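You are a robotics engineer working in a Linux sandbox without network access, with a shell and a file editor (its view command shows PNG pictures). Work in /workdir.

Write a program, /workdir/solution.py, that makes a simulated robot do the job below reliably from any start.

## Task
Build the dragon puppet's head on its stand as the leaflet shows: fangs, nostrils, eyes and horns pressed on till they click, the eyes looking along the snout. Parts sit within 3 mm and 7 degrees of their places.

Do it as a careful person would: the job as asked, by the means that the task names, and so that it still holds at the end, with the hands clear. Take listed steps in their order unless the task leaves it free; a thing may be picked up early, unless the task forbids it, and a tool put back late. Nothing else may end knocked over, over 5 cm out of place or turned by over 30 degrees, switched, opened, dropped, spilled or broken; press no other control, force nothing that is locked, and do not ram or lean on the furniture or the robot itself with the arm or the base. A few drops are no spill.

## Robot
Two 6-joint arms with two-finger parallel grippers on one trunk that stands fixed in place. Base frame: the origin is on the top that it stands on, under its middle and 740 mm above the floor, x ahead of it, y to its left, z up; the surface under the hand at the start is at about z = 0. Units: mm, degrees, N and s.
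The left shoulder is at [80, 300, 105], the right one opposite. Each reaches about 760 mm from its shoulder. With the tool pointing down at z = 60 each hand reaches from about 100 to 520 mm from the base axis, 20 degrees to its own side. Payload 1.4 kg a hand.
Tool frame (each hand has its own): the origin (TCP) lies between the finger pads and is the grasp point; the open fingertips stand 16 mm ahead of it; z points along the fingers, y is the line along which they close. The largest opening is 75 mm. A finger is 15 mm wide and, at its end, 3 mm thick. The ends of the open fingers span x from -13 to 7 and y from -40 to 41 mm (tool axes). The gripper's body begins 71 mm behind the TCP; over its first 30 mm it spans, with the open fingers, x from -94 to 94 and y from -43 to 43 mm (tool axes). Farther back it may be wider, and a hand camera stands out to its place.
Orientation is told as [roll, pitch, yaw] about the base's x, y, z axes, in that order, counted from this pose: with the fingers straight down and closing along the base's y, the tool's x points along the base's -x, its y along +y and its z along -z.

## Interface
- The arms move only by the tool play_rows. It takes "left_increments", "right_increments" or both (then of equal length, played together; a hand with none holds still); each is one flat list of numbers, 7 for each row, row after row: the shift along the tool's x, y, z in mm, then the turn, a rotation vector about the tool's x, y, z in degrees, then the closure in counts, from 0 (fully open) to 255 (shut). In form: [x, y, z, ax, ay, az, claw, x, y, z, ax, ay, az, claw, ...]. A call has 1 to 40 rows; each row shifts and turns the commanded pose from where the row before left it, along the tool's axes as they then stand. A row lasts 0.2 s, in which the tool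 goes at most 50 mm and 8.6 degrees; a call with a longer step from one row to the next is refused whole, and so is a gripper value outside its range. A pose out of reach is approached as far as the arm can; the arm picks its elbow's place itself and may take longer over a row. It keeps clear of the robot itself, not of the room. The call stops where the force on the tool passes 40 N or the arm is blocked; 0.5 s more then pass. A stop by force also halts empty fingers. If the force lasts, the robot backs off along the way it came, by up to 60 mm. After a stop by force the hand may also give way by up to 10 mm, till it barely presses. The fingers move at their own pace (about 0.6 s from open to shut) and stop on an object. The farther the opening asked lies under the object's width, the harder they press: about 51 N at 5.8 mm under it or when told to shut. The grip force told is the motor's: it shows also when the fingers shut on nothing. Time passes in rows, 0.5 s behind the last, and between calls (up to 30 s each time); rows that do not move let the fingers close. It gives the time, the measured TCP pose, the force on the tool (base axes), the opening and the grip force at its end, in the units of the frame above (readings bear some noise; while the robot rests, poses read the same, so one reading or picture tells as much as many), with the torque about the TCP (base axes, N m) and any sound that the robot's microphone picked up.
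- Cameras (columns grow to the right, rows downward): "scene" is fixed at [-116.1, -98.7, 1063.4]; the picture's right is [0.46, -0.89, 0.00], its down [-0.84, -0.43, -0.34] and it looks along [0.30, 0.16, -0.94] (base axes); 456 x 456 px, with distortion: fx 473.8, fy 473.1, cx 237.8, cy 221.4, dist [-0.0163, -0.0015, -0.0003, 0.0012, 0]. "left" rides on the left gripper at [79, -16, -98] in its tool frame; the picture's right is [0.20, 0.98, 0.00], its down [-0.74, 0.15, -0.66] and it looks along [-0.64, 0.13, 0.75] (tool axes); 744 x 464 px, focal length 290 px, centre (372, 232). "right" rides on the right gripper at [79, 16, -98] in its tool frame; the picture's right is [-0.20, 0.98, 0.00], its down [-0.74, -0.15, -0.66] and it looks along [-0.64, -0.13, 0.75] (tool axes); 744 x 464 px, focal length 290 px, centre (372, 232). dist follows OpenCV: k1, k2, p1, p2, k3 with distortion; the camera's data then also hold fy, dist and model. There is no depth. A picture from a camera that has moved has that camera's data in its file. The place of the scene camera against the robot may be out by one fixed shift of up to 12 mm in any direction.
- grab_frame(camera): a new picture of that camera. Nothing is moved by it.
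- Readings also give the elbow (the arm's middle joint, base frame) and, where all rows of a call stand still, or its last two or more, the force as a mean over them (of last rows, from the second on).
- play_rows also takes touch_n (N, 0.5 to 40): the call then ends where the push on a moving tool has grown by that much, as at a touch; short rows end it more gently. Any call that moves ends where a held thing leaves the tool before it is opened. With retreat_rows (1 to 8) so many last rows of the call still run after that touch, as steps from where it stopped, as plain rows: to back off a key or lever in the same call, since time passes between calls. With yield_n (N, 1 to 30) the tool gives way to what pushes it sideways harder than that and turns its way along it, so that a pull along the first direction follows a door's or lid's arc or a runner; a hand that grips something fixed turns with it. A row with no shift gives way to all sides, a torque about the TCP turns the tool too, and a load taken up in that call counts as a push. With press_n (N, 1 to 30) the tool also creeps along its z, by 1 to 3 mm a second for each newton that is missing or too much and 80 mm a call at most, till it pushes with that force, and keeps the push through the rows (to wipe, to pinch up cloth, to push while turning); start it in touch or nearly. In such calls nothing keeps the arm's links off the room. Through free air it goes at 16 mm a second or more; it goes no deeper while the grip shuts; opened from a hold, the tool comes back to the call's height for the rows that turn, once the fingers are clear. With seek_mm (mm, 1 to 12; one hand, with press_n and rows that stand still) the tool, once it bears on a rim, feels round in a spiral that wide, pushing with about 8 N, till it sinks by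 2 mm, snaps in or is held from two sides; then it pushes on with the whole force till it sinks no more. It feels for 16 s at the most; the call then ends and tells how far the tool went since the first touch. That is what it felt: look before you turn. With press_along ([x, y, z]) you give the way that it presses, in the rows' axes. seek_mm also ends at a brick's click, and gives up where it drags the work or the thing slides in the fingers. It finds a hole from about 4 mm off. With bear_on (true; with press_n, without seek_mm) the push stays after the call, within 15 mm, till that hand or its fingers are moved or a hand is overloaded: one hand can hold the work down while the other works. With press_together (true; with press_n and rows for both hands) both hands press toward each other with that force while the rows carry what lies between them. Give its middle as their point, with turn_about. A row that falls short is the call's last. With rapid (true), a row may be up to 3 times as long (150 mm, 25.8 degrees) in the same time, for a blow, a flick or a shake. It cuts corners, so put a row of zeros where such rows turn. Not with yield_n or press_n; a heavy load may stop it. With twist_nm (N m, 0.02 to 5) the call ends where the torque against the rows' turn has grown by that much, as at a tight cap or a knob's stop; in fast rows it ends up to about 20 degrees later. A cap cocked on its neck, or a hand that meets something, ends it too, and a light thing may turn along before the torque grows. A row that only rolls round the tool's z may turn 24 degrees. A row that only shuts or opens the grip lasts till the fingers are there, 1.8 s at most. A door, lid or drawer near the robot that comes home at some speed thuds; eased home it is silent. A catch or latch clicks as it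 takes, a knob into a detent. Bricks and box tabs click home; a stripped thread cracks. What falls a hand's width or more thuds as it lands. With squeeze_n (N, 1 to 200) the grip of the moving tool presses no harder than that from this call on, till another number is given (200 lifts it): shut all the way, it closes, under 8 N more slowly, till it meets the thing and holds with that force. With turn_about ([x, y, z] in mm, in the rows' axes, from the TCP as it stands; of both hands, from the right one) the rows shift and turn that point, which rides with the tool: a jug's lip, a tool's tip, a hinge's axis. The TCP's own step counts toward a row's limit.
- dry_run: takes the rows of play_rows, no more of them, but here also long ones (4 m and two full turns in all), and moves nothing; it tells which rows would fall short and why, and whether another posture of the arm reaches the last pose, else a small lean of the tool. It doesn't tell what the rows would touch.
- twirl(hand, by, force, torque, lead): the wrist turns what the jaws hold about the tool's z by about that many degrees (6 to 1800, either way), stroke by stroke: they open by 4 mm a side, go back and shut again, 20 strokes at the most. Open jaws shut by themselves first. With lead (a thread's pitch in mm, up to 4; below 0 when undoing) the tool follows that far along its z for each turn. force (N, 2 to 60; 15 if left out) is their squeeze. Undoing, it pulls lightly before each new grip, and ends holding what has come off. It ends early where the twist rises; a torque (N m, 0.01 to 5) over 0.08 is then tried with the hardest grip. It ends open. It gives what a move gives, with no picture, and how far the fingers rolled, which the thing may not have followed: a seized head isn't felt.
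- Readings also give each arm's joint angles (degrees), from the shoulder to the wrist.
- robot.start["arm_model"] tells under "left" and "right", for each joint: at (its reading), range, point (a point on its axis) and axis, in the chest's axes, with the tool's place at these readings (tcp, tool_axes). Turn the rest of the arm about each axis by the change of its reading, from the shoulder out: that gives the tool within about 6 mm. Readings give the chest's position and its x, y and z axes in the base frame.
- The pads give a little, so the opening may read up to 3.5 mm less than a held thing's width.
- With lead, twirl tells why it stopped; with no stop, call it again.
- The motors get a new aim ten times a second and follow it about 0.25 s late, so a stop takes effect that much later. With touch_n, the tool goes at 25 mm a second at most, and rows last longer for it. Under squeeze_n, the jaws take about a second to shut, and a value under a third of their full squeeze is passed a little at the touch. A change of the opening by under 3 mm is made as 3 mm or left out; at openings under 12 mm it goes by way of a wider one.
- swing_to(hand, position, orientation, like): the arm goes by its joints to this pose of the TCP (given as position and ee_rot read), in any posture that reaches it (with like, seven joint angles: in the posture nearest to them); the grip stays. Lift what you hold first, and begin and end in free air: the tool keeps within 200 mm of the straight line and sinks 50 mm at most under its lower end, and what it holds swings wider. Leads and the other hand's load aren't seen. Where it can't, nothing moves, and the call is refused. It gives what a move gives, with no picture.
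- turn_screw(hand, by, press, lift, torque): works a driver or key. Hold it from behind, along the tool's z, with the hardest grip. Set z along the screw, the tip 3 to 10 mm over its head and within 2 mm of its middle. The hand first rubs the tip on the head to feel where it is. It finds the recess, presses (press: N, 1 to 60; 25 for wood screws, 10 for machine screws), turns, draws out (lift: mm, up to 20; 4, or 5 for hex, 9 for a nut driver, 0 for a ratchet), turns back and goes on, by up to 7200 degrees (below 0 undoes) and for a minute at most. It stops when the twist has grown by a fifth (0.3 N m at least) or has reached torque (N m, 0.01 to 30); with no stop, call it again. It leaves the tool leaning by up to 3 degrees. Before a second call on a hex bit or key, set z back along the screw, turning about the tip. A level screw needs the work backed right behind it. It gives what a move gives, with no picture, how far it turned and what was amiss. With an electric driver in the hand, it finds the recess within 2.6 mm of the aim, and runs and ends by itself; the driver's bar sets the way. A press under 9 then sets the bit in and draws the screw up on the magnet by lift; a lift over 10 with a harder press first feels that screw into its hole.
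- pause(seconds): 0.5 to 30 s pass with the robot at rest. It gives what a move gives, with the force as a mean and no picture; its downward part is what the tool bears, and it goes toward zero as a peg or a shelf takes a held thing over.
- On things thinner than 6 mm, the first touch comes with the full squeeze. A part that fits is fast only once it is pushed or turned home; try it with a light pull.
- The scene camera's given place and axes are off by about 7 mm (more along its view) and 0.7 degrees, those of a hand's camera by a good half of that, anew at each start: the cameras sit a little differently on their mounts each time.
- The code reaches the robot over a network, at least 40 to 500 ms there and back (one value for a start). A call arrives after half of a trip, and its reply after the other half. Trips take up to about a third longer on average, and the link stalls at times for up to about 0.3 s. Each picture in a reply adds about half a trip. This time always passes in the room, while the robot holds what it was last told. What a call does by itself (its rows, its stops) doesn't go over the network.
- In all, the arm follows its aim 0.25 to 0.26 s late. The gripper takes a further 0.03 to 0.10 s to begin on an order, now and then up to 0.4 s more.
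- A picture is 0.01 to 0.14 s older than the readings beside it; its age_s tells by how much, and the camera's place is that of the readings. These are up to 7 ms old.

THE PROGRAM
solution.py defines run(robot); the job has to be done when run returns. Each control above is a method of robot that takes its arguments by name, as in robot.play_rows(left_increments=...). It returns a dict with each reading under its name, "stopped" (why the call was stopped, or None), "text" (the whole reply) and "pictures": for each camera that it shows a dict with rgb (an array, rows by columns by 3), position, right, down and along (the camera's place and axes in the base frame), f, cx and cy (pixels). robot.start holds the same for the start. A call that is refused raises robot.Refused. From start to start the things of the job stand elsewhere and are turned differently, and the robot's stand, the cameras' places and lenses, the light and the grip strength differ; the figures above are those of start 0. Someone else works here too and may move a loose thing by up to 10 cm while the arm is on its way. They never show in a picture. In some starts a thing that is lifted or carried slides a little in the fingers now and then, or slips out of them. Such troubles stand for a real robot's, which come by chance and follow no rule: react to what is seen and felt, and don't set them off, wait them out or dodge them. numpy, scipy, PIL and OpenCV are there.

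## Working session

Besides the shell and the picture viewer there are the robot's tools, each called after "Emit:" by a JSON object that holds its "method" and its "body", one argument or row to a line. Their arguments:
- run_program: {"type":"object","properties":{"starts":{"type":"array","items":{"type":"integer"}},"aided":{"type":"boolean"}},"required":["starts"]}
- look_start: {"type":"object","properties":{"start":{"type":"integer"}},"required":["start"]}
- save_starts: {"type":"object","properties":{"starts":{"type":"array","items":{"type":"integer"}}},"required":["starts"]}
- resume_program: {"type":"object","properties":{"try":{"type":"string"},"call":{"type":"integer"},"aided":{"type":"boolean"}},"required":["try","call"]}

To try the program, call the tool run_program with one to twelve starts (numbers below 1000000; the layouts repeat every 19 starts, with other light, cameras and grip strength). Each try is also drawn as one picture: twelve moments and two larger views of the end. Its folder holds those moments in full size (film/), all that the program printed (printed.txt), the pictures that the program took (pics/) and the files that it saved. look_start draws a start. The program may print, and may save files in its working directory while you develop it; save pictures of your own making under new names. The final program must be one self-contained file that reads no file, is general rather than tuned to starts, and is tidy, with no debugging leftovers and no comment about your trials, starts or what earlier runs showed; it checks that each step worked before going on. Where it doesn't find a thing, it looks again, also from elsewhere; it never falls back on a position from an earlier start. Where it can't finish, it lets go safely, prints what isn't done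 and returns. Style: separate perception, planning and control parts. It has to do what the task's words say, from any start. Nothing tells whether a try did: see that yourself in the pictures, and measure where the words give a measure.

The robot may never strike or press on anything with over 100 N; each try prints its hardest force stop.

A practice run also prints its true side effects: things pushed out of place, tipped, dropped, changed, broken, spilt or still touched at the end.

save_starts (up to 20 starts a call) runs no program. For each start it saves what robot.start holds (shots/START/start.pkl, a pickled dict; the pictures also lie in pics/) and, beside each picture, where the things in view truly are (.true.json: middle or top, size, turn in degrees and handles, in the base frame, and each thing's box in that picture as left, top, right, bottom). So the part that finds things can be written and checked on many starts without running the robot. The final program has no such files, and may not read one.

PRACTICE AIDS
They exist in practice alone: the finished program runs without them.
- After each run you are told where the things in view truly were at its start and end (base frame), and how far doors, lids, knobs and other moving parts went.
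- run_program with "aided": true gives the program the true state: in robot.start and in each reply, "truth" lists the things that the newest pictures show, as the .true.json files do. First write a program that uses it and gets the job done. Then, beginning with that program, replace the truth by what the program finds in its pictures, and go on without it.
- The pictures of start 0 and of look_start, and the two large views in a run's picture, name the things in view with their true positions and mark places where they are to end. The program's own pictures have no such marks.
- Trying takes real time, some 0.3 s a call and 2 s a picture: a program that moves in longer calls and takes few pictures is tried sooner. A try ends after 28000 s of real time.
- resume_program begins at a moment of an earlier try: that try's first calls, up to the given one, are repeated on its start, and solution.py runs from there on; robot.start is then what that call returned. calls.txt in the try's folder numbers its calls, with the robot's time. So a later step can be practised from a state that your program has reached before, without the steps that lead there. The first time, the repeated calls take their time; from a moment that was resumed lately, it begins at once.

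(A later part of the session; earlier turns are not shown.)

```bash
cd /workdir && cat src/e_world.py
```

```text
# ======================================================================
# Perception: what is known of the workplace
# ======================================================================

def camera_pose(picture):
    u, _, v = np.linalg.svd(np.stack([picture["right"], picture["down"], picture["along"]], 1))
    return pose(u @ v, picture["position"])


def read_pose(reply, side):
    rotation = Rotation.from_euler("xyz", reply[side + "_ee_rot"], degrees=True).as_matrix()
    return pose(rotation @ TOOL_DOWN, reply[side + "_position"])


def read_joints(reply, side):
    """The angles of the six joints that move, refined by the tool's pose, which is read more finely."""
    joints, read = np.delete(reply[side + "_joint angles"], 2), read_pose(reply, side)
    tool, points, axes = forward(side, joints)
    rates = np.hstack([np.radians(np.cross(axes, tool[:3, 3] - points)), axes])
    miss = np.r_[(read - tool)[:3, 3], turn_vector(read[:3, :3] @ tool[:3, :3].T)]
    return joints + np.linalg.solve(rates @ rates.T + np.eye(6), rates @ miss)


def fixed(kind, shape, frame):
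    return Body(kind, shape, Frame(frame))


def hand_bodies(tool, opening):
    return ([Body("finger", FINGERS[s], Frame(pose(None, s * opening / 2 * Y), parent=tool)) for s in (1, -1)]
            + [Body("arm", PALM, Frame(np.eye(4), parent=tool))])


def link_bodies(tool):
    points = tool.chain()[1]
    return [fixed("arm", shape, pose(turn_onto(Z, end - start), start))
            for shape, start, end in zip(LINKS, points[1:4], points[2:5])]


def arm_bodies(tool, opening):
    camera = Body("arm", CAMERA_BOX[tool.errors.side], Frame(np.eye(4), parent=tool))
    return hand_bodies(tool, opening) + link_bodies(tool) + [camera]


def middle_tint(paint):
    return np.mean(PAINTS[paint][:2], 0)


def gains_against(cast):
    gains = np.exp([-cast[0], 0, -cast[1]]).astype(np.float32)
    return gains / gains.mean()


def blueness(view, points):
    """How much bluer than red a view shows points. It is 0 where it does not show them or is too dark to tell."""
    pixels, depth = view.project(points)
    tints = tint(view.colours(pixels))
    return (tints[..., 1] - tints[..., 0]) * (tints[..., 2] > 3.3) * view.frames(pixels, depth)


def find_mat(views):
    """The mat's pose from pictures that together show most of it. It is the bluest thing, whatever the exposure."""
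    def matlike(points):
        shares = np.max([blueness(view, points) / felt for view, felt in zip(views, felts)], 0)
        warmth = np.min([blueness(view, points) for view in views], 0)
        return np.clip(4 * shares - 1.2, 0, 1) - 0.5 * (warmth < -0.35) - 0.05

    cell = 4.0
    flat = grid(np.arange(0, 760, cell), np.arange(-800, 800, cell), [MAT_TOP])[:, :, 0]
    felts = [max(np.percentile(blueness(view, flat), 95), 0.1) for view in views]
    blue = cv2.morphologyEx((matlike(flat) > 0.5).astype(np.uint8), cv2.MORPH_OPEN, np.ones((9, 9)))
    if blue.sum() * cell ** 2 < 1.2 * MAT_HALF.prod():
        raise Trouble("the mat is not in sight")
    middle, best = flat[blue > 0].mean(0), []
    for yaw in range(-30, 31, 2):
        points = middle + (flat - [380, 0, MAT_TOP]) @ turn(yaw * Z).T
        fit = cv2.blur(matlike(points), tuple(int(2 * half / cell) for half in MAT_HALF[::-1]))
        best.append((fit.max(), yaw, points[np.unravel_index(fit.argmax(), fit.shape)]))
    _, yaw, centre = max(best, key=lambda option: option[0])
    mat = Body("mat", SHAPES["mat"], Frame(pose(turn(yaw * Z), centre), Unknown([0.01, 0.01, 3, 20, 20, 0.01])))
    for view in views:
        view.bodies = [mat]
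    adjust(views, [mat], [mat.frame.error], (8, 5, 3))
    mat.frame = Frame(mat.pose(), Unknown([0.001, 0.001, 0.6, 8, 8, 0.001]))
    return mat


def seat_camera(views, errors):
    """Finds how a camera sits on its mount from where it shows the hand's own fingers."""
    fingers, options = [finger for view in views for finger in view.hand[:2]], []
    for shift in grid([-6, 0, 6], [-6, 0, 6], [-9, 0, 9]).reshape(-1, 3):
        errors.seating.value = np.r_[0, 0, 0, errors.mount[:3, :3] @ shift]
        options.append((agreement(adjust(views, fingers, [errors.seating], (12, 6, 3))), errors.seating.value))
    errors.seating.value = max(options, key=lambda option: option[0])[1]


WIDE_SEARCH = (14, 9, 6, 4, 2.5)

# How a part may have swung (degrees) and slid (mm) between the fingers.
SLIDES = np.array([(0, swing, 0, x, 0, z) for swing in (0, -11, 11) for x in (0, -5, 5) for z in (0, -5, 5)], float)


class Held:
    """A part between the fingers. They centre it and set it square, but leave it free to lie anywhere on the pads."""

    def __init__(self, kind, in_hand, grip):
        meant = inverse(grip.tools)
        pivot = grip.tools[:3, 3] + grip.tools[:3, :3] @ [0, 0, 9.0]
        if kind in SPUN and abs(grip.tools[2, 1]) < 0.5:
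            square = turn_onto(in_hand[:3, 2], in_hand[:3, 2] * [1, 0, 1])
        else:
            square = np.eye(3) if kind == "eye" else turn_onto(in_hand[:3, :3] @ grip.tools[:3, 1], Y)
        frame = turned_about(in_hand, square, apply(in_hand, pivot))
        if kind in TURNED:
            pivot = (EYE_MIDDLE if kind == "eye" else pivot * Z)
        self.nominal = shifted(frame, (apply(meant, pivot) - apply(frame, pivot)) * Y)
        self.kind, self.grip, self.pivot, self.carry, self.tries = kind, grip, pivot, None, 0
        lean, swing = {"eye": (1.5, 1.5), "fang": (0.8, 0.7), "nostril": (0.8, 0.7)}.get(kind, (0.8, 3.0))
        self.error = Unknown([lean, swing, lean, 1.5, 0.3, 1.5])

    def body(self, tool):
        return Body(self.kind, SHAPES[self.kind], Frame(self.nominal, self.error, self.pivot, tool))

    def in_hand(self):
        return Frame(self.nominal, self.error, self.pivot).local()


class World:
    """The things on the table and the arms' errors, as far as the pictures have told."""

    def __init__(self, start):
        self.errors = {side: ArmErrors(side, inverse(read_pose(start, side)) @ camera_pose(start["pictures"][side]))
                       for side in SIDES}
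        self.gains = {camera: np.ones(3, np.float32) for camera in SIDES + ("scene",)}
        self.furniture = [fixed("table", SHAPES["table"], np.eye(4)), fixed("arm", MAST, np.eye(4))]
        feet = {side: pose(None, arm_base(side) * [1, 1, 0]) for side in SIDES}
        self.pedestals = {side: Body("arm", PEDESTAL, Frame(feet[side], parent=errors.ground))
                          for side, errors in self.errors.items()}
        self.mat = self.stand = None
        self.landmarks, self.walls, self.blocks, self.unexplored, self.loose, self.built = [], [], [], [], [], []
        self.held, self.tools, self.trails, self.mirages = {side: None for side in SIDES}, {}, [], []
        self.mishaps, self.releases, self.silent_presses = collections.defaultdict(list), collections.Counter(), 0

    def things(self):
        return self.furniture + self.landmarks + self.loose + self.built

    def ground(self, points):
        """The height of the flat top that things at these points would lie on. Low points pass under the head."""
        height = np.zeros(points.shape[:-1])
        for body in self.landmarks + self.built:
            for hull in body.shape.hulls[:FLAT_TOPS.get(body.kind, 0)]:
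                top = (body.pose()[2, 3] if body.seat else MAT_TOP) + hull.points[:, 2].max()
                over = (np.abs(apply(inverse(body.pose()), points) - hull.centre) < hull.half)[..., :2].all(-1)
                height[over & (top > height) & (top < np.maximum(points[..., 2], 14) + 12)] = top
        return height

    def stands_on_mat(self, body):
        return body.pose()[2, 2] > 0.995 and self.ground(apply(body.pose(), 0.8 * body.shape.points)).min() > 0

    def settling(self, body):
        """How far up a body has to go to lie on the ground, unless it stands on or in something."""
        depth = -afloat(body, self.ground)
        return depth if abs(depth) < 5 and body.shape.radius < 40 and not body.seat else 0.0

    def tool(self, arm):
        """The frame of an arm's tool. It stays the same while the arm rests, and keeps its errors over short moves."""
        last = self.tools.get(arm.side)
        if last is None or np.abs(last.joints - arm.joints).max() > 0.06:
            kept = math.exp(-stretch(last.joints, arm.joints) / 150) if last else 0.0
            self.tools[arm.side] = ToolFrame(self.errors[arm.side], arm.joints, arm.headings,
                                             kept and kept * last.play.value, 0.13 - 0.07 * kept)
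        return self.tools[arm.side]

    def space(self, side, other=None, without=()):
        """What an arm has to keep clear of, the other arm too if that is given."""
        bodies = self.things() + self.walls + self.blocks + self.unexplored + [self.pedestals[OTHER[side]]]
        if other is not None:
            bodies += self.arm_and_load(other)
        return Space(self.errors[side], [body for body in bodies if body not in without], self.mishaps[side])

    def arm_and_load(self, arm):
        return arm_bodies(self.tool(arm), arm.opening) + self.loads(arm.side, self.tool(arm))

    def loads(self, side, tool):
        return [self.held[side].body(tool)] if self.held[side] else []

    def base(self, seat):
        return next(body for body in self.landmarks + self.built if body.kind == seat.base)

    def seat_pose(self, seat):
        return self.base(seat).pose() @ seat.pose

    def lying(self, kind):
        return [body for body in self.loose if body.kind == kind]

    def on_seat(self, seat):
        return next((body for body in self.built if body.seat is seat), None)

    def done(self, seat):
        body = self.on_seat(seat)
        return bool(body and body.home and abs(body.spin) < 4.5)

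    def bases(self):
        return [body for body in self.built if body.kind in BASES]

    def head_astray(self):
        errors = [body.frame.error for body in self.bases() if body.home]
        return any(np.abs(error.value - error.expected).max() > 2.8 for error in errors)

    def raised_end(self):
        """The end of the jaw that lies clearly over its place on the stand: 1 for the front, -1 the rear, or 0."""
        jaw, ends = self.on_seat(SEATS[0]), np.array([-120 * X, 120 * X])
        lifts = (apply(jaw.frame.local(), ends) - apply(jaw.seat.pose, ends))[:, 2]
        return int(np.sign(lifts[1] - lifts[0])) if lifts.max() > 3.5 else 0

    def refit_stand(self, views):
        """Finds anew where the stand is, with the head on it."""
        self.stand.frame.error.hold([0.01, 0.01, 5, 10, 10, 0.01])
        for body in self.bases():
            body.frame.error.value = body.frame.error.expected = np.zeros(6)
        unknowns = [self.stand.frame.error] + [view.tool.play for view in views]
        adjust(views, [self.stand] + self.bases(), unknowns, WIDE_SEARCH)
        self.fit(views, self.bases())
        for body in self.bases():
            body.frame.error.expected = body.frame.error.value

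    def holding_spots(self, seat):
        """Where the seat's base has to be held down while a part is pressed on, if that would tip it."""
        beyond = apply(inverse(self.stand.pose()), self.seat_pose(seat)[:3, 3])[0]
        return HOLDS[seat.base, np.sign(beyond)] if abs(beyond) > 66 and seat.kind != "pin" else []

    def take(self, side, body, held):
        self.loose = [other for other in self.loose if other is not body]
        self.built = [other for other in self.built if other is not body]
        self.held[side] = held

    def lose(self, side, place):
        self.held[side] = None
        self.trails.append(place)

    def focus_on(self, seat):
        return None if seat.kind in BASES else self.seat_pose(seat)[:3, 3]

    def set_on(self, seat):
        self.built.append(Body(seat.kind, SHAPES[seat.kind], self.seated(seat, 1.0, 1.0)))
        self.built[-1].seat = seat
        self.releases[seat.kind] += 1
        return self.built[-1]

    def seated(self, seat, turns, shift):
        """The frame of a part that is about on its seat. A plate can do little but rise in its slot or lean from it."""
        spreads, pivot = np.repeat([turns, shift], 3), SHAPES[seat.kind].centre
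        if seat.kind in PLATES:
            spreads, pivot = spreads * [1.5, 1.5, 0.5, 0.25, 0.25, 1], 4 * Z
        return Frame(seat.pose, Unknown(spreads), pivot, self.base(seat).frame)

    def forget(self, body):
        self.built.remove(body)
        self.trails.append(self.seat_pose(body.seat)[:3, 3])

    def check(self, body, views):
        """Looks how a part sits, and tells whether it shows on its seat. Where it has to click, the sound decides."""
        seat, base = body.seat, self.base(body.seat)
        body.frame = self.seated(seat, 2.0, 2.0)
        for view in views:
            view.focus = self.focus_on(seat)
        self.fit(views, [base])
        rises = np.arange(0, seat.depth + 3, 4.0)[:, None]
        best_start(views, [body], body.frame.error, rises * np.r_[0, 0, 0, seat.pose[:3, 2]])
        merit = agreement([outline for outline in self.fit(views, [body, base], (3, 2)) if outline.body is body])
        astray = norm(apply(body.frame.local(), body.shape.points) - apply(seat.pose, body.shape.points)).max()
        body.rise = max(seat.pose[:3, 2] @ body.frame.error.value[3:], 0.0)
        if not seat.clicks:
            # A plate that keeps tipping over within the play of its slot is left so, as is a pin that goes no deeper.
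            retried = self.releases[seat.kind] > 2
            is_deep = body.rise < (1.4 if seat.kind == "pin" and not retried else 2)
            play = 2.8 if seat.kind in PLATES and retried else 0.0
            body.home = merit > 0.2 and astray < 2.8 + 0.012 * body.shape.radius + play and is_deep
        if body.home:
            body.frame = self.seated(seat, 1.0, 1.0)
        return merit > (0.08 if body.home else 0.2)

    def find_swing(self, skull, views):
        """Finds by how much (mm) the end of the snout lies aside, as the skull can swing a little on its tenon."""
        error = skull.frame.error
        error.value = error.expected = np.zeros(6)
        error.hold([1, 1, 2, 2, 2, 1])
        self.fit(views, self.bases(), (6, 4, 2.5, 2, 2))
        error.expected = error.value
        error.hold([0.5] * 6)
        return apply(inverse(skull.seat.pose) @ skull.frame.local(), np.array([105.0, 0, 28]))[1]

    def find_gaze(self, eye, views):
        """Finds by how much an eye is spun on its peg, and tells whether the views show that.

        If they do not, its iris is taken to be where they have not looked, so that the next views go there.
        """
        base = self.base(eye.seat)
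        self.fit(views, [eye, base])
        spun = inverse(base.pose()) @ turn_gaze(views, eye).pose()
        eye.frame = Frame(spun, Unknown([1, 1, 10, 1, 1, 1]), eye.shape.centre, base.frame)
        sure = iris_points(self.fit(views, [eye], (4, 2.5, 2))) > 24
        if sure:
            eye.spin = turn_vector(inverse(eye.seat.pose) @ eye.frame.local())[2]
        return sure

    def doubtful(self, views):
        """The parts on the head that do not show well at their places."""
        self.fit(views, self.bases())
        small = [body for body in self.built if body.kind not in BASES + ("tongue",)]
        found = [outline for view in views for outline in outlines(view, small, 2.5)]
        merits = [agreement([outline for outline in found if outline.body is body]) for body in small]
        return [body for body, merit in zip(small, merits)
                if merit < 0.12 or body.kind == "pin" or body.kind in PLATES and merit < 0.3]

    def review(self, body, views, least):
        """Recognises a loose part anew in near views, as whichever of its look-alikes suits them best."""
        self.loose.remove(body)
        place = np.r_[body.centre()[:2], self.ground(body.centre()[None])]
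        witnesses = self.witnesses(views, place[2])
        same = loose_body(body.kind, body.pose(), 8.0, 4.0)
        options = [rate(views, turn_gaze(views, same) if body.kind == "eye" else same, self.ground, (12, 8, 5, 3, 2))]
        if options[0].merit < 0.65:
            options += [recognise(witnesses, kind, place, self.ground, 8 + 0.4 * body.shape.radius)
                        for kind in next(kinds for kinds in LOOK_ALIKES if body.kind in kinds)]
        best = max(filter(None, options), key=lambda option: option.merit + 0.03 * (option is options[0]))
        if best.merit < least:
            self.trails.append(place)
            self.mirages.append(place)
            raise Trouble(f"the {body.kind} is not where it was")
        if not self.missing()[best.kind] and self.lying(best.kind):
            mistaken = min(self.lying(best.kind), key=lambda other: other.merit)
            self.loose.remove(mistaken)
            self.trails.append(mistaken.centre())
        self.loose.append(best)
        witnesses.add(best)
        self.fit(views, [best], (3, 2))
        return best

    def free_spots(self, kind, without, count):
        """Spots on the mat or before it with room round them for a kind, at an easy reach for one arm or both."""
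        size = 0.6 * SHAPES[kind].radius
        spots = np.vstack([self.on_mat(15, size + 22).reshape(-1, 3),
                           self.cells(-215, -MAT_HALF[0] - size - 22, -400, 400, 15).reshape(-1, 3) * [1, 1, 0]])
        others = [body for body in self.things() + self.blocks
                  if body is not without and body.kind not in ("table", "mat")]
        room = Space(None, others).distances(spots + 6 * Z, 200.0) - size
        strain = np.array([np.abs(norm((spots - arm_base(side))[:, :2]) - 330) for side in SIDES])
        appeal = np.minimum(room, 65) / 12 - 1.5 * (spots[:, 2] == 0)
        weights = np.exp(appeal - (np.array([*strain, strain.max(0)]) / 90) ** 2) * (room > 12) + 1e-30
        return RANDOM.choice(spots, count, p=(weights / weights.sum(1, keepdims=True)).mean(0))

    def image(self, camera, picture):
        return cv2.GaussianBlur(picture["rgb"].astype(np.float32), (0, 0), 0.6) * self.gains[camera]

    def scene_view(self, picture):
        lens = np.array([[picture["f"], 0, picture["cx"]], [0, picture["f"], picture["cy"]], [0, 0, 1]])
        image = cv2.undistort(self.image("scene", picture), lens, np.asarray(picture.get("dist", np.zeros(5))))
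        return View(image, picture["f"], lens[:2, 2] - 0.5, Frame(camera_pose(picture)))

    def hand_view(self, picture, arm, other):
        errors, tool, far = self.errors[arm.side], self.tool(arm), self.tool(other)
        view = View(self.image(arm.side, picture), picture["f"], (picture["cx"] - 0.5, picture["cy"] - 0.5),
                    Frame(errors.mount, errors.seating, parent=tool), tool=tool)
        view.hand, view.plays = hand_bodies(tool, arm.opening), [tool.play, far.play]
        view.loads = self.loads(arm.side, tool) + self.loads(other.side, far)
        far_arm = arm_bodies(far, other.opening)
        view.holding = far_arm[:2] if self.held[other.side] else []
        view.robot = view.hand + link_bodies(tool)[:2] + far_arm + list(self.pedestals.values()) + view.loads
        view.bodies = self.things() + view.robot
        return view

    def fit(self, views, bodies, widths=(6, 4, 2.5, 2), loads=True):
        """Fits the bodies, the hands and what they hold to the views, and gives the outlines."""
        bodies = list(dict.fromkeys(bodies + [load for view in views for load in view.loads if loads]))
        unknowns = [body.frame.error for body in bodies] + [play for view in views for play in view.plays]
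        return adjust(views, bodies + [finger for view in views for finger in view.holding], unknowns, widths)

    def find_load(self, side, views, anchors):
        """Fits the anchors and a held part that may have slid. Tells how well the part agrees with each view."""
        self.fit(views, anchors, WIDE_SEARCH, loads=False)
        best_start(views, [load for view in views for load in view.loads], self.held[side].error, SLIDES)
        found = self.fit(views, anchors, (4, 2.5, 2))
        return [agreement([o for o in found if o.view is view and o.body in view.loads]) for view in views]

    def cells(self, x0, x1, y0, y1, spacing):
        """A level grid over a part of the table, told from the mat's middle."""
        return apply(self.mat.pose(), grid(np.arange(x0, x1, spacing), np.arange(y0, y1, spacing), [0.0])[:, :, 0])

    def on_mat(self, spacing, border=0.0):
        x, y = MAT_HALF - border
        return self.cells(-x, x, -y, y, spacing)

    def on_table(self, spacing):
        near, _, right, left = TABLE_BEYOND
        return self.cells(near, MAT_HALF[0] + 110, right + 20, left - 20, spacing) * [1, 1, 0]

    def round_about(self, place, spacing):
        span = np.arange(-135, 136, spacing)
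        return grid(span + place[0], span + place[1], [0.0])[:, :, 0]

    def over_stand(self, height, spacing):
        cells = grid(np.arange(-135, 135, spacing), np.arange(-40, 41, spacing), [height])[:, :, 0]
        return apply(self.stand.pose(), cells)

    def open_cells(self, cells):
        """Points just over the ground at those of the cells that are free of known things."""
        points = level(cells.reshape(-1, 3)[:, :2], self.ground(cells.reshape(-1, 3)) + 8)
        return points[Space(None, self.things() + self.walls + list(self.pedestals.values())).distances(points) > 4]

    def witnesses(self, views, height=0.0):
        """Witnesses for what lies on the ground at about a height."""
        for view in views:
            view.bodies = self.things() + view.robot
        raised = [body for body in self.things() if body.kind in ("stand",) + BASES and body not in self.loose]
        below = raised[-1:] if height > 60 else raised[:1] if height > 22.5 else []
        return Witnesses(views, below + [body for body in self.things() if body.kind in ("table", "mat", "rack")])

    def place_mat(self, views):
        """Finds the mat. Till the hands' cameras have seen more, all round it counts as taken."""
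        self.mat = find_mat(views)
        self.landmarks = [self.mat]
        x0, x1, y0, y1 = TABLE_BEYOND
        walls = [block(x1, x1 + 200, y0, y1, -50, 1200), block(x0, x1, y1, y1 + 200, -50, 1200),
                 block(x0, x1, y0 - 200, y0, -50, 1200)]
        self.walls = [Body("wall", Shape([Hull(points) for points in walls]), self.mat.frame)]
        board = pose(turn(25 * Y), [MAT_HALF[0] + 10, 0, -MAT_TOP])
        self.unexplored = [fixed("unknown", Shape([Hull(block(x0 + 70, x1, y0, y1, 0, 90))]), self.mat.pose()),
                           fixed("unknown", Shape([Hull(block(0, 200, y0, y1, 0, 600))]), self.mat.pose() @ board)]

    def balance(self, views):
        """Takes out each camera's colour cast, going by the mat and the table."""
        for side in SIDES:
            witnesses = self.witnesses([view for view in views if view.tool.errors.side == side])
            bare = self.cells(-270, -180, -400, 400, 15) * [1, 1, 0]
            casts = [np.median(np.vstack([tints for _, tints, _ in witnesses.tints(cells.reshape(-1, 3))]), 0)[:2]
                     - middle_tint(paint) for cells, paint in ((self.on_mat(15, 35), "blue"), (bare, "wood"))]
            gains = gains_against(np.mean(casts, 0))
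            self.gains[side] = self.gains[side] * gains
            for view in witnesses.views:
                view.image *= gains

    def calibrate(self, views, bodies, widths):
        """Fits the arms' errors and the bodies' places together."""
        fingers = [body for view in views for body in view.hand[:2]]
        unknowns = [unknown for errors in self.errors.values() for unknown in errors.unknowns]
        unknowns += [body.frame.error for body in bodies] + [view.tool.play for view in views]
        return adjust(views, bodies + fingers, unknowns, widths, most=160)

    def calibrate_on_mat(self, views):
        """Finds the arms' errors from where their cameras show the mat. An arm that does not agree is begun anew."""
        arms = self.errors.values()
        coarse = [unknown for errors in arms for unknown in (errors.offsets, errors.footing)] + [self.mat.frame.error]
        for least in np.linspace(0.55, 0.3, 8):
            adjust(views, [self.mat], coarse, (45, 30, 20, 12, 8, 5), most=120)
            found = [outline for outline in self.calibrate(views, [self.mat], (4, 2.5)) if outline.body is self.mat]
            astray = [errors for errors in arms
                      if agreement([o for o in found if o.view.tool.errors is errors]) < least]
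            if not astray:
                return
            spoilt = [unknown for errors in astray for unknown in errors.unknowns if unknown is not errors.seating]
            for unknown in spoilt + [view.tool.play for view in views]:
                unknown.value = unknown.expected
            for errors in astray:
                errors.offsets.value = RANDOM.normal(size=6) * [0.5, 0.5, 0.5, 3, 2, 4]
        raise Trouble("the hands' pictures do not agree with the mat")

    def missing(self):
        """How many parts of each kind are not accounted for."""
        known = self.loose + self.built + [grip for grip in self.held.values() if grip]
        return COUNTS - collections.Counter(part.kind for part in known)

    def search(self, views, cells):
        """Looks among the cells for the missing parts. Where a near look has found nothing, it asks more of them."""
        def plausible(body):
            return body.merit > 0.5 or all(norm((body.centre() - place)[:2]) > 14 for place in self.mirages)

        witnesses, missing = self.witnesses(views, cells[0, 0, 2]), self.missing()
        for kinds in LOOK_ALIKES:
            self.loose += discover(witnesses, {kind: missing[kind] for kind in kinds}, cells, self.ground, plausible)

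    def take_in(self, views):
        """Learns the arms' errors and what stands on the table from views all over it."""
        self.balance(views)
        for errors in self.errors.values():
            seat_camera([view for view in views if view.tool.errors is errors][::2], errors)
        self.calibrate_on_mat(views)
        footings = [errors.footing.value[3:] for errors in self.errors.values()]
        self.furniture[1].frame.nominal = pose(None, np.mean(footings, 0))
        for view in views:
            view.tool.play.hold([0.02] * 6)
        self.landmarks, self.loose = [self.mat], []
        leaflet = find_leaflet(self.witnesses(views).views, self.mat.pose())
        self.landmarks += [leaflet] if leaflet else []
        for kind in ("stand", "rack"):
            cells = self.on_mat(8) * [1, 1, 0]
            self.landmarks += discover(self.witnesses(views), {kind: 1}, cells, self.ground, self.stands_on_mat)
        self.stand = next((body for body in self.landmarks if body.kind == "stand"), None)
        if self.stand is None:
            raise Trouble("the stand is not in sight")
        if self.stand.pose()[1, 0] < 0:
            self.stand.frame = loose_body("stand", self.stand.pose() @ pose(turn(180 * Z))).frame
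        self.search(views, self.on_table(5))
        self.loose = [body for body in self.loose if body.merit > 0.5]
        self.calibrate(views, [self.mat, self.stand] + self.loose, (3, 2))
        self.search(views, self.on_table(5))
        self.blocks = wooden_blocks(Witnesses(views, self.furniture[:1] + [self.mat]), self.on_mat(3, 5))
        self.unexplored = [] if leaflet else self.unexplored[1:]
```

```bash
cd /workdir && sed -n 1,400p src/i_job.py
```

```text
# ======================================================================
# Control: moves that go by what the cameras see
# ======================================================================

def folded(heading):
    """The joint angles of an arm that is folded up and turned outward by some degrees."""
    return np.array([-heading, -15.0, 70.0, 70.0, 90.0, 0.0])


class Hands:
    """Both arms at work in the world."""

    def __init__(self, robot):
        self.rig, self.world = Rig(robot), World(robot.start)
        self.arms = self.rig.arms

    def other(self, arm):
        return self.arms[OTHER[arm.side]]

    def space(self, arm, without=()):
        return self.world.space(arm.side, self.other(arm), without)

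    def tool(self, arm):
        return self.world.tool(arm).pose()

    def look(self, arm):
        return self.world.hand_view(self.rig.picture(arm.side), arm, self.other(arm))

    def load(self, arm):
        held = self.world.held[arm.side]
        return load_balls(SHAPES[held.kind], held.in_hand()) if held else NO_LOAD

    @contextlib.contextmanager
    def attempt(self, arm, tool):
        """Remembers a tool pose if what is tried at it goes wrong, so that another is chosen next."""
        try:
            yield
        except Trouble:
            self.world.mishaps[arm.side].append(tool)
            raise

    def travel(self, arm, goal, room=ROOMY):
        for more in (0, 8, 14):
            with contextlib.suppress(OutOfReach):
                path = high_path(self.space(arm), arm.joints, goal, arm.opening, self.load(arm), room + more)
                return arm.follow(path)
        raise NoWay(f"the {arm.side} arm does not get there")

    def travel_to(self, arm, tool):
        self.travel(arm, self.world.errors[arm.side].joints_for(tool))

    def glide(self, arm, corners, within=None, step=3.0):
        """Takes the tool in straight lines through some poses. In free air it can settle within so many mm."""
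        corners = [self.tool(arm)] + corners
        path = self.world.tool(arm).readings_for(np.array([
            blend(a, b, share) for a, b in zip(corners, corners[1:])
            for share in np.linspace(0, 1, int(max(gap(a, b)[0], 3 * gap(a, b)[1]) / step) + 2)[1:]]))
        if path[:, 2].min() < min(JOINT_LOW[2] - 3, arm.joints[2] - 1):
            raise OutOfReach(f"the {arm.side} arm would have to stretch too far")
        arm.glide(path, free=within is not None)
        if within:
            arm.settle(path[-1], within)

    def park(self, arm, room=ROOMY):
        """Folds an arm up, turned as far outward as there is room for."""
        options = np.array([folded(heading) for heading in range(50, -1, -10)])
        if stretch(options, arm.joints).min() > 20:
            gaps = self.space(arm).clearance(options, arm.opening, self.load(arm))
            self.travel(arm, options[np.argmax(np.minimum(gaps, 24))], room)

    def disentangle(self):
        """Parks both arms, whichever can go first. One that finds no way edges into more room."""
        for arm in 2 * list(self.arms.values()):
            try:
                self.park(arm)
            except Trouble:
                with contextlib.suppress(Trouble):
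                    arm.follow([arm.joints, way_out(self.space(arm), arm.joints, arm.opening, self.load(arm))])

    def tour(self, stops, room=ROOMY):
        """Takes a picture at each of the postures that can be got to, one arm after the other."""
        views = []
        for side, arm in self.arms.items():
            left = [joints for whose, joints in stops if whose == side]
            if left:
                self.park(self.other(arm), room)
            while left:
                with contextlib.suppress(NoWay, Blocked):
                    self.travel(arm, left.pop(int(np.argmin(stretch(np.array(left), arm.joints)))), room)
                    views.append(self.look(arm))
        if not views:
            raise Trouble("no place to look from")
        return views

    def study(self, arm, body, count, views):
        """More views of a body, from where they tell most."""
        self.park(self.other(arm))
        postures = telling_views(self.space(arm), arm.opening, body, [], self.world.things(), count, views)
        return self.tour([(arm.side, joints) for joints in postures])

    def back_out(self, arm, opening, squeeze=200):
        """Opens the fingers and draws them back."""
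        self.world.held[arm.side] = None
        try:
            arm.grip(opening, squeeze)
        except Blocked:
            arm.grip(opening)
        arm.friction.doubt(0.5)
        self.glide(arm, [self.tool(arm) @ pose(None, -STANDOFF * Z)])

    def let_go(self, arm, spare=np.inf):
        """Relaxes an arm and opens its fingers, by spare at most. A plate tips easily, so it is let go gently."""
        held = self.world.held[arm.side]
        arm.relax(arm.joints)
        if held.kind in PLATES:
            arm.grip(0, 2)
        self.back_out(arm, min(held.grip.openings, held.grip.widths + spare), 2 if held.kind in PLATES else 200)

    def close_on(self, arm, body, start, grip, views, squeeze=200):
        """Grips a part as if its pose were start, looking again on the way there. Gives its pose in the hand."""
        world, as_if = self.world, inverse(body.pose()) @ start

        def tool_at(back):
            part = shifted(body.pose() @ as_if, max(world.settling(body), -0.5) * Z)
            return part @ grip.tools @ pose(None, -back * Z)

        arm.grip(grip.openings)
        backs = STANDOFF + np.arange(0, 50, 8)
        postures = world.errors[arm.side].joints_for(np.array([tool_at(back) for back in backs]))
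        room = np.minimum(self.space(arm).clearance(postures, arm.opening), 10)
        best = np.argmax(np.where(reachable(postures, 1), room, -np.inf))
        self.travel(arm, postures[best])
        try:
            for stages, within in (((backs[best], 12), 1.0), ((12, 0), 0.5), ((0,), 0.4)):
                views = views + [self.look(arm)]
                found = world.fit(views, [body])
                if not body.seat and gone(found, views[-1], body):
                    raise Trouble(f"the {body.kind} is no longer there")
                if len(stages) > 1 or gap(self.tool(arm), tool_at(0))[0] > 0.7:
                    self.glide(arm, [tool_at(back) for back in stages], within)
            in_hand = inverse(self.tool(arm)) @ body.pose() @ as_if
            arm.grip(0, squeeze)
            if not arm.holds(grip.widths):
                raise Trouble(f"the {body.kind} is not in the grip")
        except Trouble:
            self.back_out(arm, grip.openings)
            raise
        return in_hand

    def take_hold(self, arm, body, start, grip, views):
        self.world.take(arm.side, body, Held(body.kind, self.close_on(arm, body, start, grip, views), grip))

    def draw_out(self, arm):
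        """Draws the plate just gripped out of its slot in short steps, or lets go of it there.

        It binds if the fingers twist it, so wherever it sticks the hand turns the way that the plate urges it.
        """
        held, start = self.world.held[arm.side], self.tool(arm)
        across, twist, angle = unit(np.cross(start[:3, 1], Z)), 0.0, 0.0
        for _ in range(10):
            tool = turned_about(self.tool(arm), turn(angle * across), self.tool(arm)[:3, 3])
            self.glide(arm, [tool, shifted(tool, 6 * Z)])
            if (self.tool(arm) - start)[2, 3] > SHOULDERS[held.kind] + 1:
                return
            twist, sticks = arm.moment @ across + 0.3 * twist, (self.tool(arm) - tool)[2, 3] < 2.5
            angle = sticks * np.clip(3 * twist + 2 * np.sign(twist), -6, 6)
        self.world.loose.append(loose_body(held.kind, self.tool(arm) @ held.in_hand()))
        self.let_go(arm)
        raise Trouble(f"the {held.kind} does not come out of its slot")

    def lift(self, arm, slotted):
        """Lifts the part just gripped clear of what it lay on or stood in."""
        clear = self.tool(arm)[2, 3] + 22
        if slotted:
            self.draw_out(arm)
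        self.glide(arm, [shifted(self.tool(arm), (clear - self.tool(arm)[2, 3]) * Z)])
        arm.friction.doubt(0.5)

    def set_down(self, arm, goal):
        """Puts the held part on the mat or the table."""
        world, held = self.world, self.world.held[arm.side]

        def tool_at(height):
            return shifted(goal, height * Z) @ inverse(held.in_hand())

        self.travel_to(arm, tool_at(20))
        world.fit([self.look(arm)], [])
        self.glide(arm, [tool_at(5)], 1.0)
        self.glide(arm, [tool_at(-2.5)], step=1.5)
        world.loose.append(loose_body(held.kind, fallen(held.kind, self.tool(arm) @ held.in_hand())))
        self.let_go(arm)

    def nudge(self, body, side, tool, shift):
        """Sweeps a part along with shut fingers."""
        arm, on_part = self.arms[side], inverse(body.pose()) @ tool
        self.park(self.other(arm))
        arm.grip(0)
        self.travel_to(arm, shifted(tool, STANDOFF * Z))
        body.frame = Frame(body.pose(), Unknown([0.01] * 3 + [2.0] * 3))
        try:
            for height in (8, 0):
                self.world.fit([self.look(arm)], [body])
                self.glide(arm, [shifted(body.pose() @ on_part, height * Z)], 0.6)
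            self.glide(arm, [shifted(body.pose() @ on_part, shift)], step=1.5)
            body.frame = loose_body(body.kind, shifted(body.pose(), 0.9 * shift)).frame
        finally:
            self.glide(arm, [shifted(self.tool(arm), STANDOFF * Z)])

    def observe(self, helper, part, anchors, views, onward):
        """Takes the free hand's camera to where it tells most about the part in the other hand.

        That hand has to stay free to go on to the tool pose onward.
        """
        world, arm, space = self.world, self.other(helper), self.space(helper)
        later = ToolFrame(world.errors[arm.side], world.errors[arm.side].joints_for(onward), 0.0)
        space = Space(space.errors, space.bodies + arm_bodies(later, arm.opening))
        around = world.things() + arm_bodies(world.tool(arm), arm.opening) + [part]
        for joints in telling_views(space, helper.opening, part, anchors, around, 4, views, 28):
            with contextlib.suppress(NoWay):
                self.travel(helper, joints)
                if arm.may_go(later.joints):
                    return
        if not arm.may_go(later.joints):
            raise OutOfReach(f"the {arm.side} arm cannot go on")

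    def hand_over(self, arm, goal, grip):
        """Holds a part out for the other hand, which takes it in the given grip."""
        world, taker = self.world, self.other(arm)
        self.travel_to(arm, goal @ inverse(world.held[arm.side].in_hand()))
        views = [self.look(arm)]
        part = views[0].loads[0]
        self.observe(taker, part, [], views, self.tool(arm))
        views.append(self.look(taker))
        world.find_load(arm.side, views, [])
        self.take_hold(taker, part, part.pose(), grip, views)
        self.let_go(arm)

    @contextlib.contextmanager
    def pushing(self, arm, point, way, to_go=0.0):
        """Gives a function that sets how hard the arm pushes at a point along a way, and tells how far that has gone.

        Afterwards the arm is at ease, about to_go farther along the way than it was. It does not go back by much
        more than the push has strained it, as it would pull on a part that has slid in the fingers.
        """
        start = self.tool(arm)
        on_tool = apply(inverse(start), point)
        at_ease = self.world.tool(arm).readings_for(shifted(start, to_go * way)[None])[0]

        def push(force):
            chain = self.world.tool(arm).chain()
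            arm.push(arm.joints, pushing_aims(chain, apply(self.tool(arm), on_tool), force * way))
            return (apply(self.tool(arm), on_tool) - point) @ way

        try:
            yield push
        finally:
            arm.relax(arm.joints)
            arm.relax(arm.joints + (at_ease - arm.joints) / max(1, *arm.short_of(at_ease) / [2.0, 0.8]))

    @contextlib.contextmanager
    def bearing_on(self, arm, base, spots, way, force):
        """Pushes on one of some spots of a base with shut fingers. Spots and way are told in its axes."""
        way = base.pose()[:3, :3] @ way
        tool, spot = plan_poke(self.space(arm), apply(base.pose(), spots), way, force)
        with self.attempt(arm, tool):
            tool, spot = inverse(base.pose()) @ tool, apply(inverse(base.pose()), spot)
            arm.grip(0)
            self.travel_to(arm, shifted(base.pose() @ tool, -STANDOFF * way))
            self.world.fit([self.look(arm)], [base])
            try:
                self.glide(arm, [shifted(base.pose() @ tool, -4 * way)], 1.0)
                self.glide(arm, [shifted(base.pose() @ tool, 2 * way)], step=2)
                with self.pushing(arm, apply(base.pose(), spot), way) as push:
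                    push(force)
                    yield
            finally:
                self.glide(arm, [shifted(self.tool(arm), -STANDOFF * way)])


class Fitting:
    """The putting of a held part into its seat. Its goal is one of the poses in which it is at home there."""

    def __init__(self, hands, arm, seat, goal):
        self.hands, self.world, self.arm, self.seat = hands, hands.world, arm, seat
        self.helper, self.base, self.held = hands.other(arm), hands.world.base(seat), hands.world.held[arm.side]
        self.symmetry, self.views = inverse(goal) @ self.place(), []

    def place(self):
        return self.world.seat_pose(self.seat)

    def tool_at(self, height, aside=0 * Z):
        return self.place() @ pose(None, height * Z + aside) @ inverse(self.held.in_hand() @ self.symmetry)

    def offset(self):
        """The part's pose as told from its seat."""
        return inverse(self.place()) @ self.hands.tool(self.arm) @ self.held.in_hand() @ self.symmetry

    def height(self):
        return self.offset()[2, 3]

    def clicked(self):
        return self.hands.rig.clicked

    def engaged(self):
        """Whether the part is so far in that it stays when it is let go."""
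        is_in = -3.5 < self.height() < min(self.seat.depth - 1.5, 8) and norm(self.offset()[:2, 3]) < 3.5
        return is_in or self.clicked()

    def look(self, *arms):
        views = [self.hands.look(arm) for arm in arms]
        for view in views:
            view.focus = self.world.focus_on(self.seat)
        return views

    def approach(self):
        """Brings the part over its seat, and the other hand's camera to where it sees both."""
        hands, world = self.hands, self.world
        hands.travel_to(self.arm, self.tool_at(self.seat.depth + APPROACH))
        self.views = self.look(self.arm)
        world.fit(self.views, [self.base], WIDE_SEARCH, loads=False)
        for _ in range(3):
            hands.observe(self.helper, self.views[0].loads[0], [self.base], self.views, self.tool_at(-5))
            self.views += self.look(self.helper)
            if world.find_load(self.arm.side, self.views, [self.base])[-1] > 0.12:
                return

    def align(self):
        """Brings the part just over its seat, watched by both hands' cameras."""
        if self.height() < self.seat.depth + HOVER:
            self.withdraw()
        for _ in range(4):
            self.hands.glide(self.arm, [self.tool_at(self.seat.depth + HOVER)], 0.45)
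            self.world.fit(self.views + self.look(self.arm, self.helper), [self.base], (4, 2.5, 2))
            if norm(self.offset()[:2, 3]) < 0.7 and norm(turn_vector(self.offset())) < 1.2:
                break

    def has_room(self):
        """Whether the hand can go down with the part, as that now lies in it."""
        joints = self.world.errors[self.arm.side].joints_for(self.tool_at(2.0))
        return reachable(joints, -1) and self.hands.space(self.arm).clearance(joints, self.arm.opening)[0] > -1.5

    def wiggle(self, height):
        """Rubs the part round about on what it has caught on."""
        turns = np.linspace(0, 4, 33)
        spiral = (1 + 0.8 * turns[:, None]) * (turns_about(Z, 360 * turns) @ X)
        self.hands.glide(self.arm, [self.tool_at(height, aside) for aside in [*spiral, 0 * Z]])

    def lower(self):
        """Lowers the part into its seat as far as it goes with a light push."""
        caught_at = np.inf
        while True:
            before = min(self.height(), self.seat.depth)
            aim = before - 6 if before > 7.5 else -2
            self.hands.glide(self.arm, [self.tool_at(aim)], step=2)
            if self.height() > max(before - 2, 3.2):
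                if self.height() > caught_at - 2:
                    return
                caught_at = self.height()
                self.wiggle(caught_at - 5)
            elif aim == -2:
                return

    def withdraw(self):
        self.hands.glide(self.arm, [self.tool_at(self.seat.depth + APPROACH, self.offset()[:3, 3] * [1, 1, 0])])

    def measure(self):
        """Looks how far the part has got, and searches for it between the fingers if it does not show well."""
        self.views = self.look(self.arm, self.helper)
        found = self.world.fit(self.views, [self.base], (4, 2.5, 2))
        if not self.engaged() or agreement([o for o in found if o.body in o.view.loads]) < 0.15:
            self.world.find_load(self.arm.side, self.views, [self.base])

    def insert(self):
        """Gets the part onto its pegs or into its hole, looking after each try how far it has got."""
        try:
            for _ in range(3):
                if self.height() > self.seat.depth - 1.5 or norm(self.offset()[:2, 3]) > 3.5:
                    self.align()
                if not self.has_room():
                    raise Trouble(f"there is no room for the hand with the {self.seat.kind}")
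                self.lower()
                self.measure()
                if self.engaged():
                    return
            raise Trouble(f"the {self.seat.kind} does not go in")
        except Trouble:
            self.withdraw()
            raise

    def work_in(self):
        """Gets a pin's tip into the last of its holes. A hard push from the side would shift the stand."""
        for _ in range(3):
            if self.height() > 1.2:
                self.wiggle(self.height() - 5)
                self.measure()

    def turn_true(self):
        """Spins an eye on its peg till it looks along the snout, or sets a plate upright in its slot."""
```

```bash
cd /workdir && sed -n 400,730p src/i_job.py
```

```text
        """Spins an eye on its peg till it looks along the snout, or sets a plate upright in its slot."""
        for _ in range(3):
            if abs(turn_vector(self.offset())[0 if self.seat.kind in PLATES else 2]) > 1.5:
                self.hands.glide(self.arm, [self.tool_at(self.height())], step=2)

    def press(self):
        """Presses the part home, harder and harder, while the other hand keeps the head from tipping or keeps away.

        A part that twice bears the hardest push without a sound was home before.
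        """
        hands, clicks, spots = self.hands, self.seat.clicks, self.world.holding_spots(self.seat)
        with contextlib.ExitStack() as stack:
            if clicks and len(spots):
                stack.enter_context(hands.bearing_on(self.helper, self.base, spots, -Z, HOLD_DOWN))
            else:
                with contextlib.suppress(NoWay):
                    hands.park(self.helper)
            point, to_go = apply(hands.tool(self.arm) @ self.held.in_hand(), self.held.pivot), max(self.height(), 0)
            push = stack.enter_context(hands.pushing(self.arm, point, -self.place()[:3, 2], min(to_go, 4.0)))
            for force in (7, 12, 17, 22, 27, 31, 34) if clicks else (5, 8) if len(spots) else (6, 10, 14, 18):
                sunk = push(force) - to_go
                if self.clicked() or sunk > (3 + 0.7 * force if clicks else 0.25 * force):
                    return
            self.world.silent_presses += 1
            hands.rig.clicked = clicks and self.world.silent_presses > 1 and to_go < 3


# ======================================================================
# The job
# ======================================================================

# After so many seconds the robot stops trying.
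PATIENCE = 8000.0
# A calculation that has no solution spoils a step like any other trouble.
SETBACKS = (Trouble, ValueError)


class Builder(Hands):
    """Puts the head together, step by step."""

    def sweep(self, cells, distances, times, most, obstacles=()):
        """Views that show each of the cells several times."""
        for arm in self.arms.values():
            self.park(arm, 22)
        spaces = {side: self.space(arm) for side, arm in self.arms.items()}
        return self.tour(covering_views(spaces, cells.reshape(-1, 3), distances, times, most, 26, obstacles), 22)

    def comb(self, cells, distances, times, most):
        """Looks for the missing parts among the cells that a function gives for a spacing."""
        world = self.world
        world.search(self.sweep(world.open_cells(cells(25)), distances, times, most, world.things()), cells(4))

    def survey(self):
        world = self.world
        try:
            world.place_mat([world.scene_view(self.rig.robot.start["pictures"]["scene"])])
        except Trouble:
            for arm in self.arms.values():
                self.travel(arm, folded(0))
            world.place_mat([world.scene_view(self.rig.picture("scene")), *map(self.look, self.arms.values())])
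        world.take_in(self.sweep(world.cells(-250, 190, -540, 541, 35), (230, 330), 4, 22))
        if world.missing():
            self.comb(world.on_table, (190, 300), 3, 24)

    def seek(self, kind):
        """Looks for a kind where a part was last seen or lost, and then on the head, the table and the stand's foot."""
        world = self.world
        while world.trails and not world.lying(kind):
            self.comb(functools.partial(world.round_about, world.trails.pop()), (170, 260), 4, 7)
        for distances in ((190, 300), (160, 240), (220, 330)):
            if world.built and not world.lying(kind):
                self.comb(functools.partial(world.over_stand, 200.0), (140, 220), 4, 6)
            if not world.lying(kind):
                self.comb(world.on_table, distances, 3, 28)
            if world.built and not world.lying(kind):
                self.comb(functools.partial(world.over_stand, 24.0), (140, 220), 4, 6)
            if not world.lying(kind):
                world.mirages.clear()
        if not world.lying(kind):
            raise NotFound(f"no {kind} is in sight")

    def inspect(self, arm, body):
        """Looks at a loose part from near by. Gives the part as found anew, and the views."""
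        views = []
        for count, least in ((3, 0.16), (2, 0.23), (2, 0.3)):
            views += self.study(arm, body, count, views)
            body = self.world.review(body, views, least)
            if body.sure and body.merit > 0.33:
                break
        return body, views

    def fetch(self, seat):
        """Picks up a part for a seat."""
        world = self.world
        self.seek(seat.kind)
        cost, side, body = min(((*CarryPlanner(world, seat, body).outlook(), body) for body in world.lying(seat.kind)),
                               key=lambda option: option[0])
        body, views = self.inspect(self.arms[side], body)
        if body.kind != seat.kind:
            return
        planner = CarryPlanner(world, seat, body)
        try:
            carry = planner.plan()
        except NoGrip:
            return self.nudge(body, *planner.plan_nudge())
        arm = self.arms[carry.side]
        body.frame = loose_body(body.kind, body.pose(), 5.0, 3.0).frame
        self.park(self.other(arm))
        with self.attempt(arm, carry.start @ carry.grip.tools):
            self.take_hold(arm, body, carry.start, carry.grip, views)
            self.lift(arm, body.kind in PLATES and carry.start[2, 2] > 0.9)
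        world.held[arm.side].carry = carry

    def deliver(self, arm, seat):
        """Takes the held part to its seat, or to where it can be gripped better."""
        world, held = self.world, self.world.held[arm.side]
        before = held.in_hand()
        world.find_load(arm.side, [self.look(arm)], [])
        if not held.carry or (np.array(gap(before, held.in_hand())) > 4).any():
            meant, held.carry = held.carry, CarryPlanner(world, seat, side=arm.side).plan()
            if meant and meant.to != held.carry.to:
                world.mishaps[arm.side].append(meant.goal @ meant.grip.tools)
        carry, held.carry, held.tries = held.carry, None, held.tries + 1
        self.park(self.other(arm))
        with self.attempt(arm, carry.goal @ inverse(held.in_hand())):
            if carry.to == "ground":
                return self.set_down(arm, carry.goal)
            if carry.to == "hand":
                return self.hand_over(arm, carry.goal, carry.onward)
            fitting, self.rig.clicked = Fitting(self, arm, seat, carry.goal), False
            fitting.approach()
            fitting.insert()
        self.finish(fitting, leverage(world.tool(arm).chain(), fitting.place()) < 0.55)

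    def regrip(self, body):
        """Takes hold of a part that sits on its seat, to set it right and press it home."""
        world, seat, self.rig.clicked = self.world, body.seat, body.home
        if body.kind == "eye" and not body.home:
            self.check_gaze(body, [])
        carry = CarryPlanner(world, seat, body).plan_press()
        arm = self.arms[carry.side]
        body.frame = loose_body(body.kind, carry.start, 1.0, 1.5).frame
        self.park(self.other(arm))
        try:
            with self.attempt(arm, carry.start @ carry.grip.tools):
                self.take_hold(arm, body, carry.start, carry.grip, [])
        except Trouble:
            self.verify(arm, body)
            raise
        self.finish(Fitting(self, arm, seat, carry.goal), True)

    def finish(self, fitting, suited):
        """Presses a part home if it needs that and the grip is suited, lets go of it and looks how it sits."""
        world, seat, arm = self.world, fitting.seat, fitting.arm
        try:
            if fitting.height() > 8:
                fitting.lower()
            if seat.kind in ("eye",) + PLATES and fitting.engaged():
                fitting.turn_true()
            if seat.kind == "pin":
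                fitting.work_in()
            elif suited and fitting.engaged() and (not fitting.clicked() if seat.clicks else fitting.height() > 1.8):
                world.mishaps[arm.side].append(self.tool(arm))
                fitting.press()
        except OutOfReach:
            self.park(fitting.helper)
        finally:
            body = world.set_on(seat)
            try:
                self.let_go(arm, 8.0 if seat.clicks else np.inf)
            finally:
                body.home = fitting.clicked()
        if not world.check(body, [self.look(arm), self.look(fitting.helper)]) and not body.home:
            self.verify(arm, body)
        if seat.kind == "eye" and body.home:
            self.check_eyes([])

    def nearer_arm(self, body):
        return min(self.arms.values(), key=lambda arm: norm(arm_base(arm.side) - body.centre()))

    def check_gaze(self, eye, views):
        """Finds which way an eye on the head looks, adding to the views till its iris shows."""
        arms = [self.nearer_arm(eye), self.other(self.nearer_arm(eye))] * 2
        while not (views and self.world.find_gaze(eye, views)) and arms:
            views += self.study(arms.pop(0), eye, 2, views)

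    def check_eyes(self, views):
        for eye in [body for body in reversed(self.world.built) if body.kind == "eye"]:
            self.check_gaze(eye, views)

    def verify(self, arm, body):
        """Looks closely at a part on the head. If it is not there, it is wanted again."""
        views = []
        for _ in range(2):
            body.frame = self.world.seated(body.seat, 1.0, 1.0)
            views += self.study(arm, body, 2, views)
            if self.world.check(body, views):
                return
        self.world.forget(body)

    def bed_down(self, end):
        """Pushes on the front end of the head (1) or its rear end (-1), to get that down on its post."""
        top = self.world.bases()[-1]
        for arm in (self.nearer_arm(top), self.other(self.nearer_arm(top))):
            with contextlib.suppress(NoWay):
                self.park(self.other(arm))
                with self.bearing_on(arm, top, HOLDS[top.kind, -end], -Z, HOLD_DOWN):
                    return

    def relocate(self):
        """Finds the stand anew, and pushes the head down on it while one of its ends shows raised."""
        for _ in range(3):
            self.world.refit_stand(self.sweep(self.world.over_stand(60.0, 25), (190, 280), 3, 6))
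            if not self.world.raised_end():
                return
            self.comes_off(self.bed_down, self.world.raised_end())

    def advance(self, seat):
        """Does the next thing that a seat needs."""
        self.notice_losses()
        holders = [arm for arm in self.arms.values() if self.world.held[arm.side]]
        if holders:
            return self.deliver(holders[0], seat)
        if self.world.head_astray():
            self.relocate()
        if self.world.on_seat(seat):
            self.regrip(self.world.on_seat(seat))
        else:
            self.fetch(seat)

    def notice_losses(self):
        for side, arm in self.arms.items():
            held = self.world.held[side]
            if held and not arm.holds(held.grip.widths):
                self.world.lose(side, self.tool(arm)[:3, 3])
                arm.grip(held.grip.openings)

    def comes_off(self, step, *arguments):
        """Runs a step and tells whether it came off. Arms that have jammed each other are sorted out."""
        try:
            step(*arguments)
        except NotFound:
            raise
        except SETBACKS as trouble:
            print(f"Trying anew: {trouble}.")
            if isinstance(trouble, (NoWay, OutOfReach)):
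                self.disentangle()
            return False
        return True

    def mount(self, seat):
        self.world.mishaps.clear()
        self.world.silent_presses = 0
        for _ in range(24):
            if self.rig.time > PATIENCE:
                raise Trouble("the job takes too long")
            self.comes_off(self.advance, seat)
            if self.world.done(seat):
                return
        raise Trouble(f"the {seat.kind} is not in place")

    def straighten(self, skull):
        """Pinches the snout lightly where it ought to be, which swings the skull into line with the jaw."""
        goal = self.world.seat_pose(skull.seat)
        side, grip = plan_pinch(self.world, skull, goal)
        arm = self.arms[side]
        self.park(self.other(arm))
        with self.attempt(arm, goal @ grip.tools):
            self.close_on(arm, skull, goal, grip, [], 6)
            self.back_out(arm, grip.openings, 6)
        self.world.mishaps[side].append(goal @ grip.tools)

    def view_head(self):
        return self.sweep(np.array([body.centre() for body in self.world.built]), (150, 230), 3, 6)

    def review_head(self):
        """Looks at the head from all round, and closely at parts that may have left their places."""
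        world, views = self.world, self.view_head()
        world.fit(views, world.bases())
        if world.head_astray() or world.raised_end():
            self.relocate()
            views = self.view_head()
        skull = next(body for body in world.built if body.kind == "skull")
        for allowed in (1.7, 1.9, 2.1):
            if abs(world.find_swing(skull, views)) < allowed:
                break
            self.comes_off(self.straighten, skull)
            views = self.view_head()
        for body in world.doubtful(views):
            if not (world.check(body, views) and body.home):
                self.verify(self.nearer_arm(body), body)
        self.check_eyes(views)
        if world.raised_end():
            raise Trouble("the head does not sit down on the stand")

    def leave(self):
        """Puts down what the hands still hold and takes them clear of the work."""
        for arm in self.arms.values():
            held = self.world.held[arm.side]
            for _ in range(3):
                with contextlib.suppress(*SETBACKS):
                    self.notice_losses()
                    if self.world.held[arm.side]:
                        seat = next(seat for seat in SEATS if seat.kind == held.kind)
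                        self.set_down(arm, CarryPlanner(self.world, seat, side=arm.side).plan_release().goal)
                    self.park(arm)
                    break
        self.disentangle()

    def undone(self):
        return [seat for seat in SEATS if not self.world.done(seat)]

    def build(self):
        self.survey()
        for _ in range(4):
            while self.undone():
                self.mount(self.undone()[0])
            if self.comes_off(self.review_head) and not self.undone():
                return
        raise Trouble("the head does not pass the last look")


def run(robot):
    builder = Builder(robot)
    try:
        builder.build()
        print("The head is built.")
    except SETBACKS as trouble:
        undone = ", ".join(seat.kind for seat in builder.undone()) or "the last check"
        print(f"Giving up: {trouble}. Not done: {undone}.")
    builder.leave()
```

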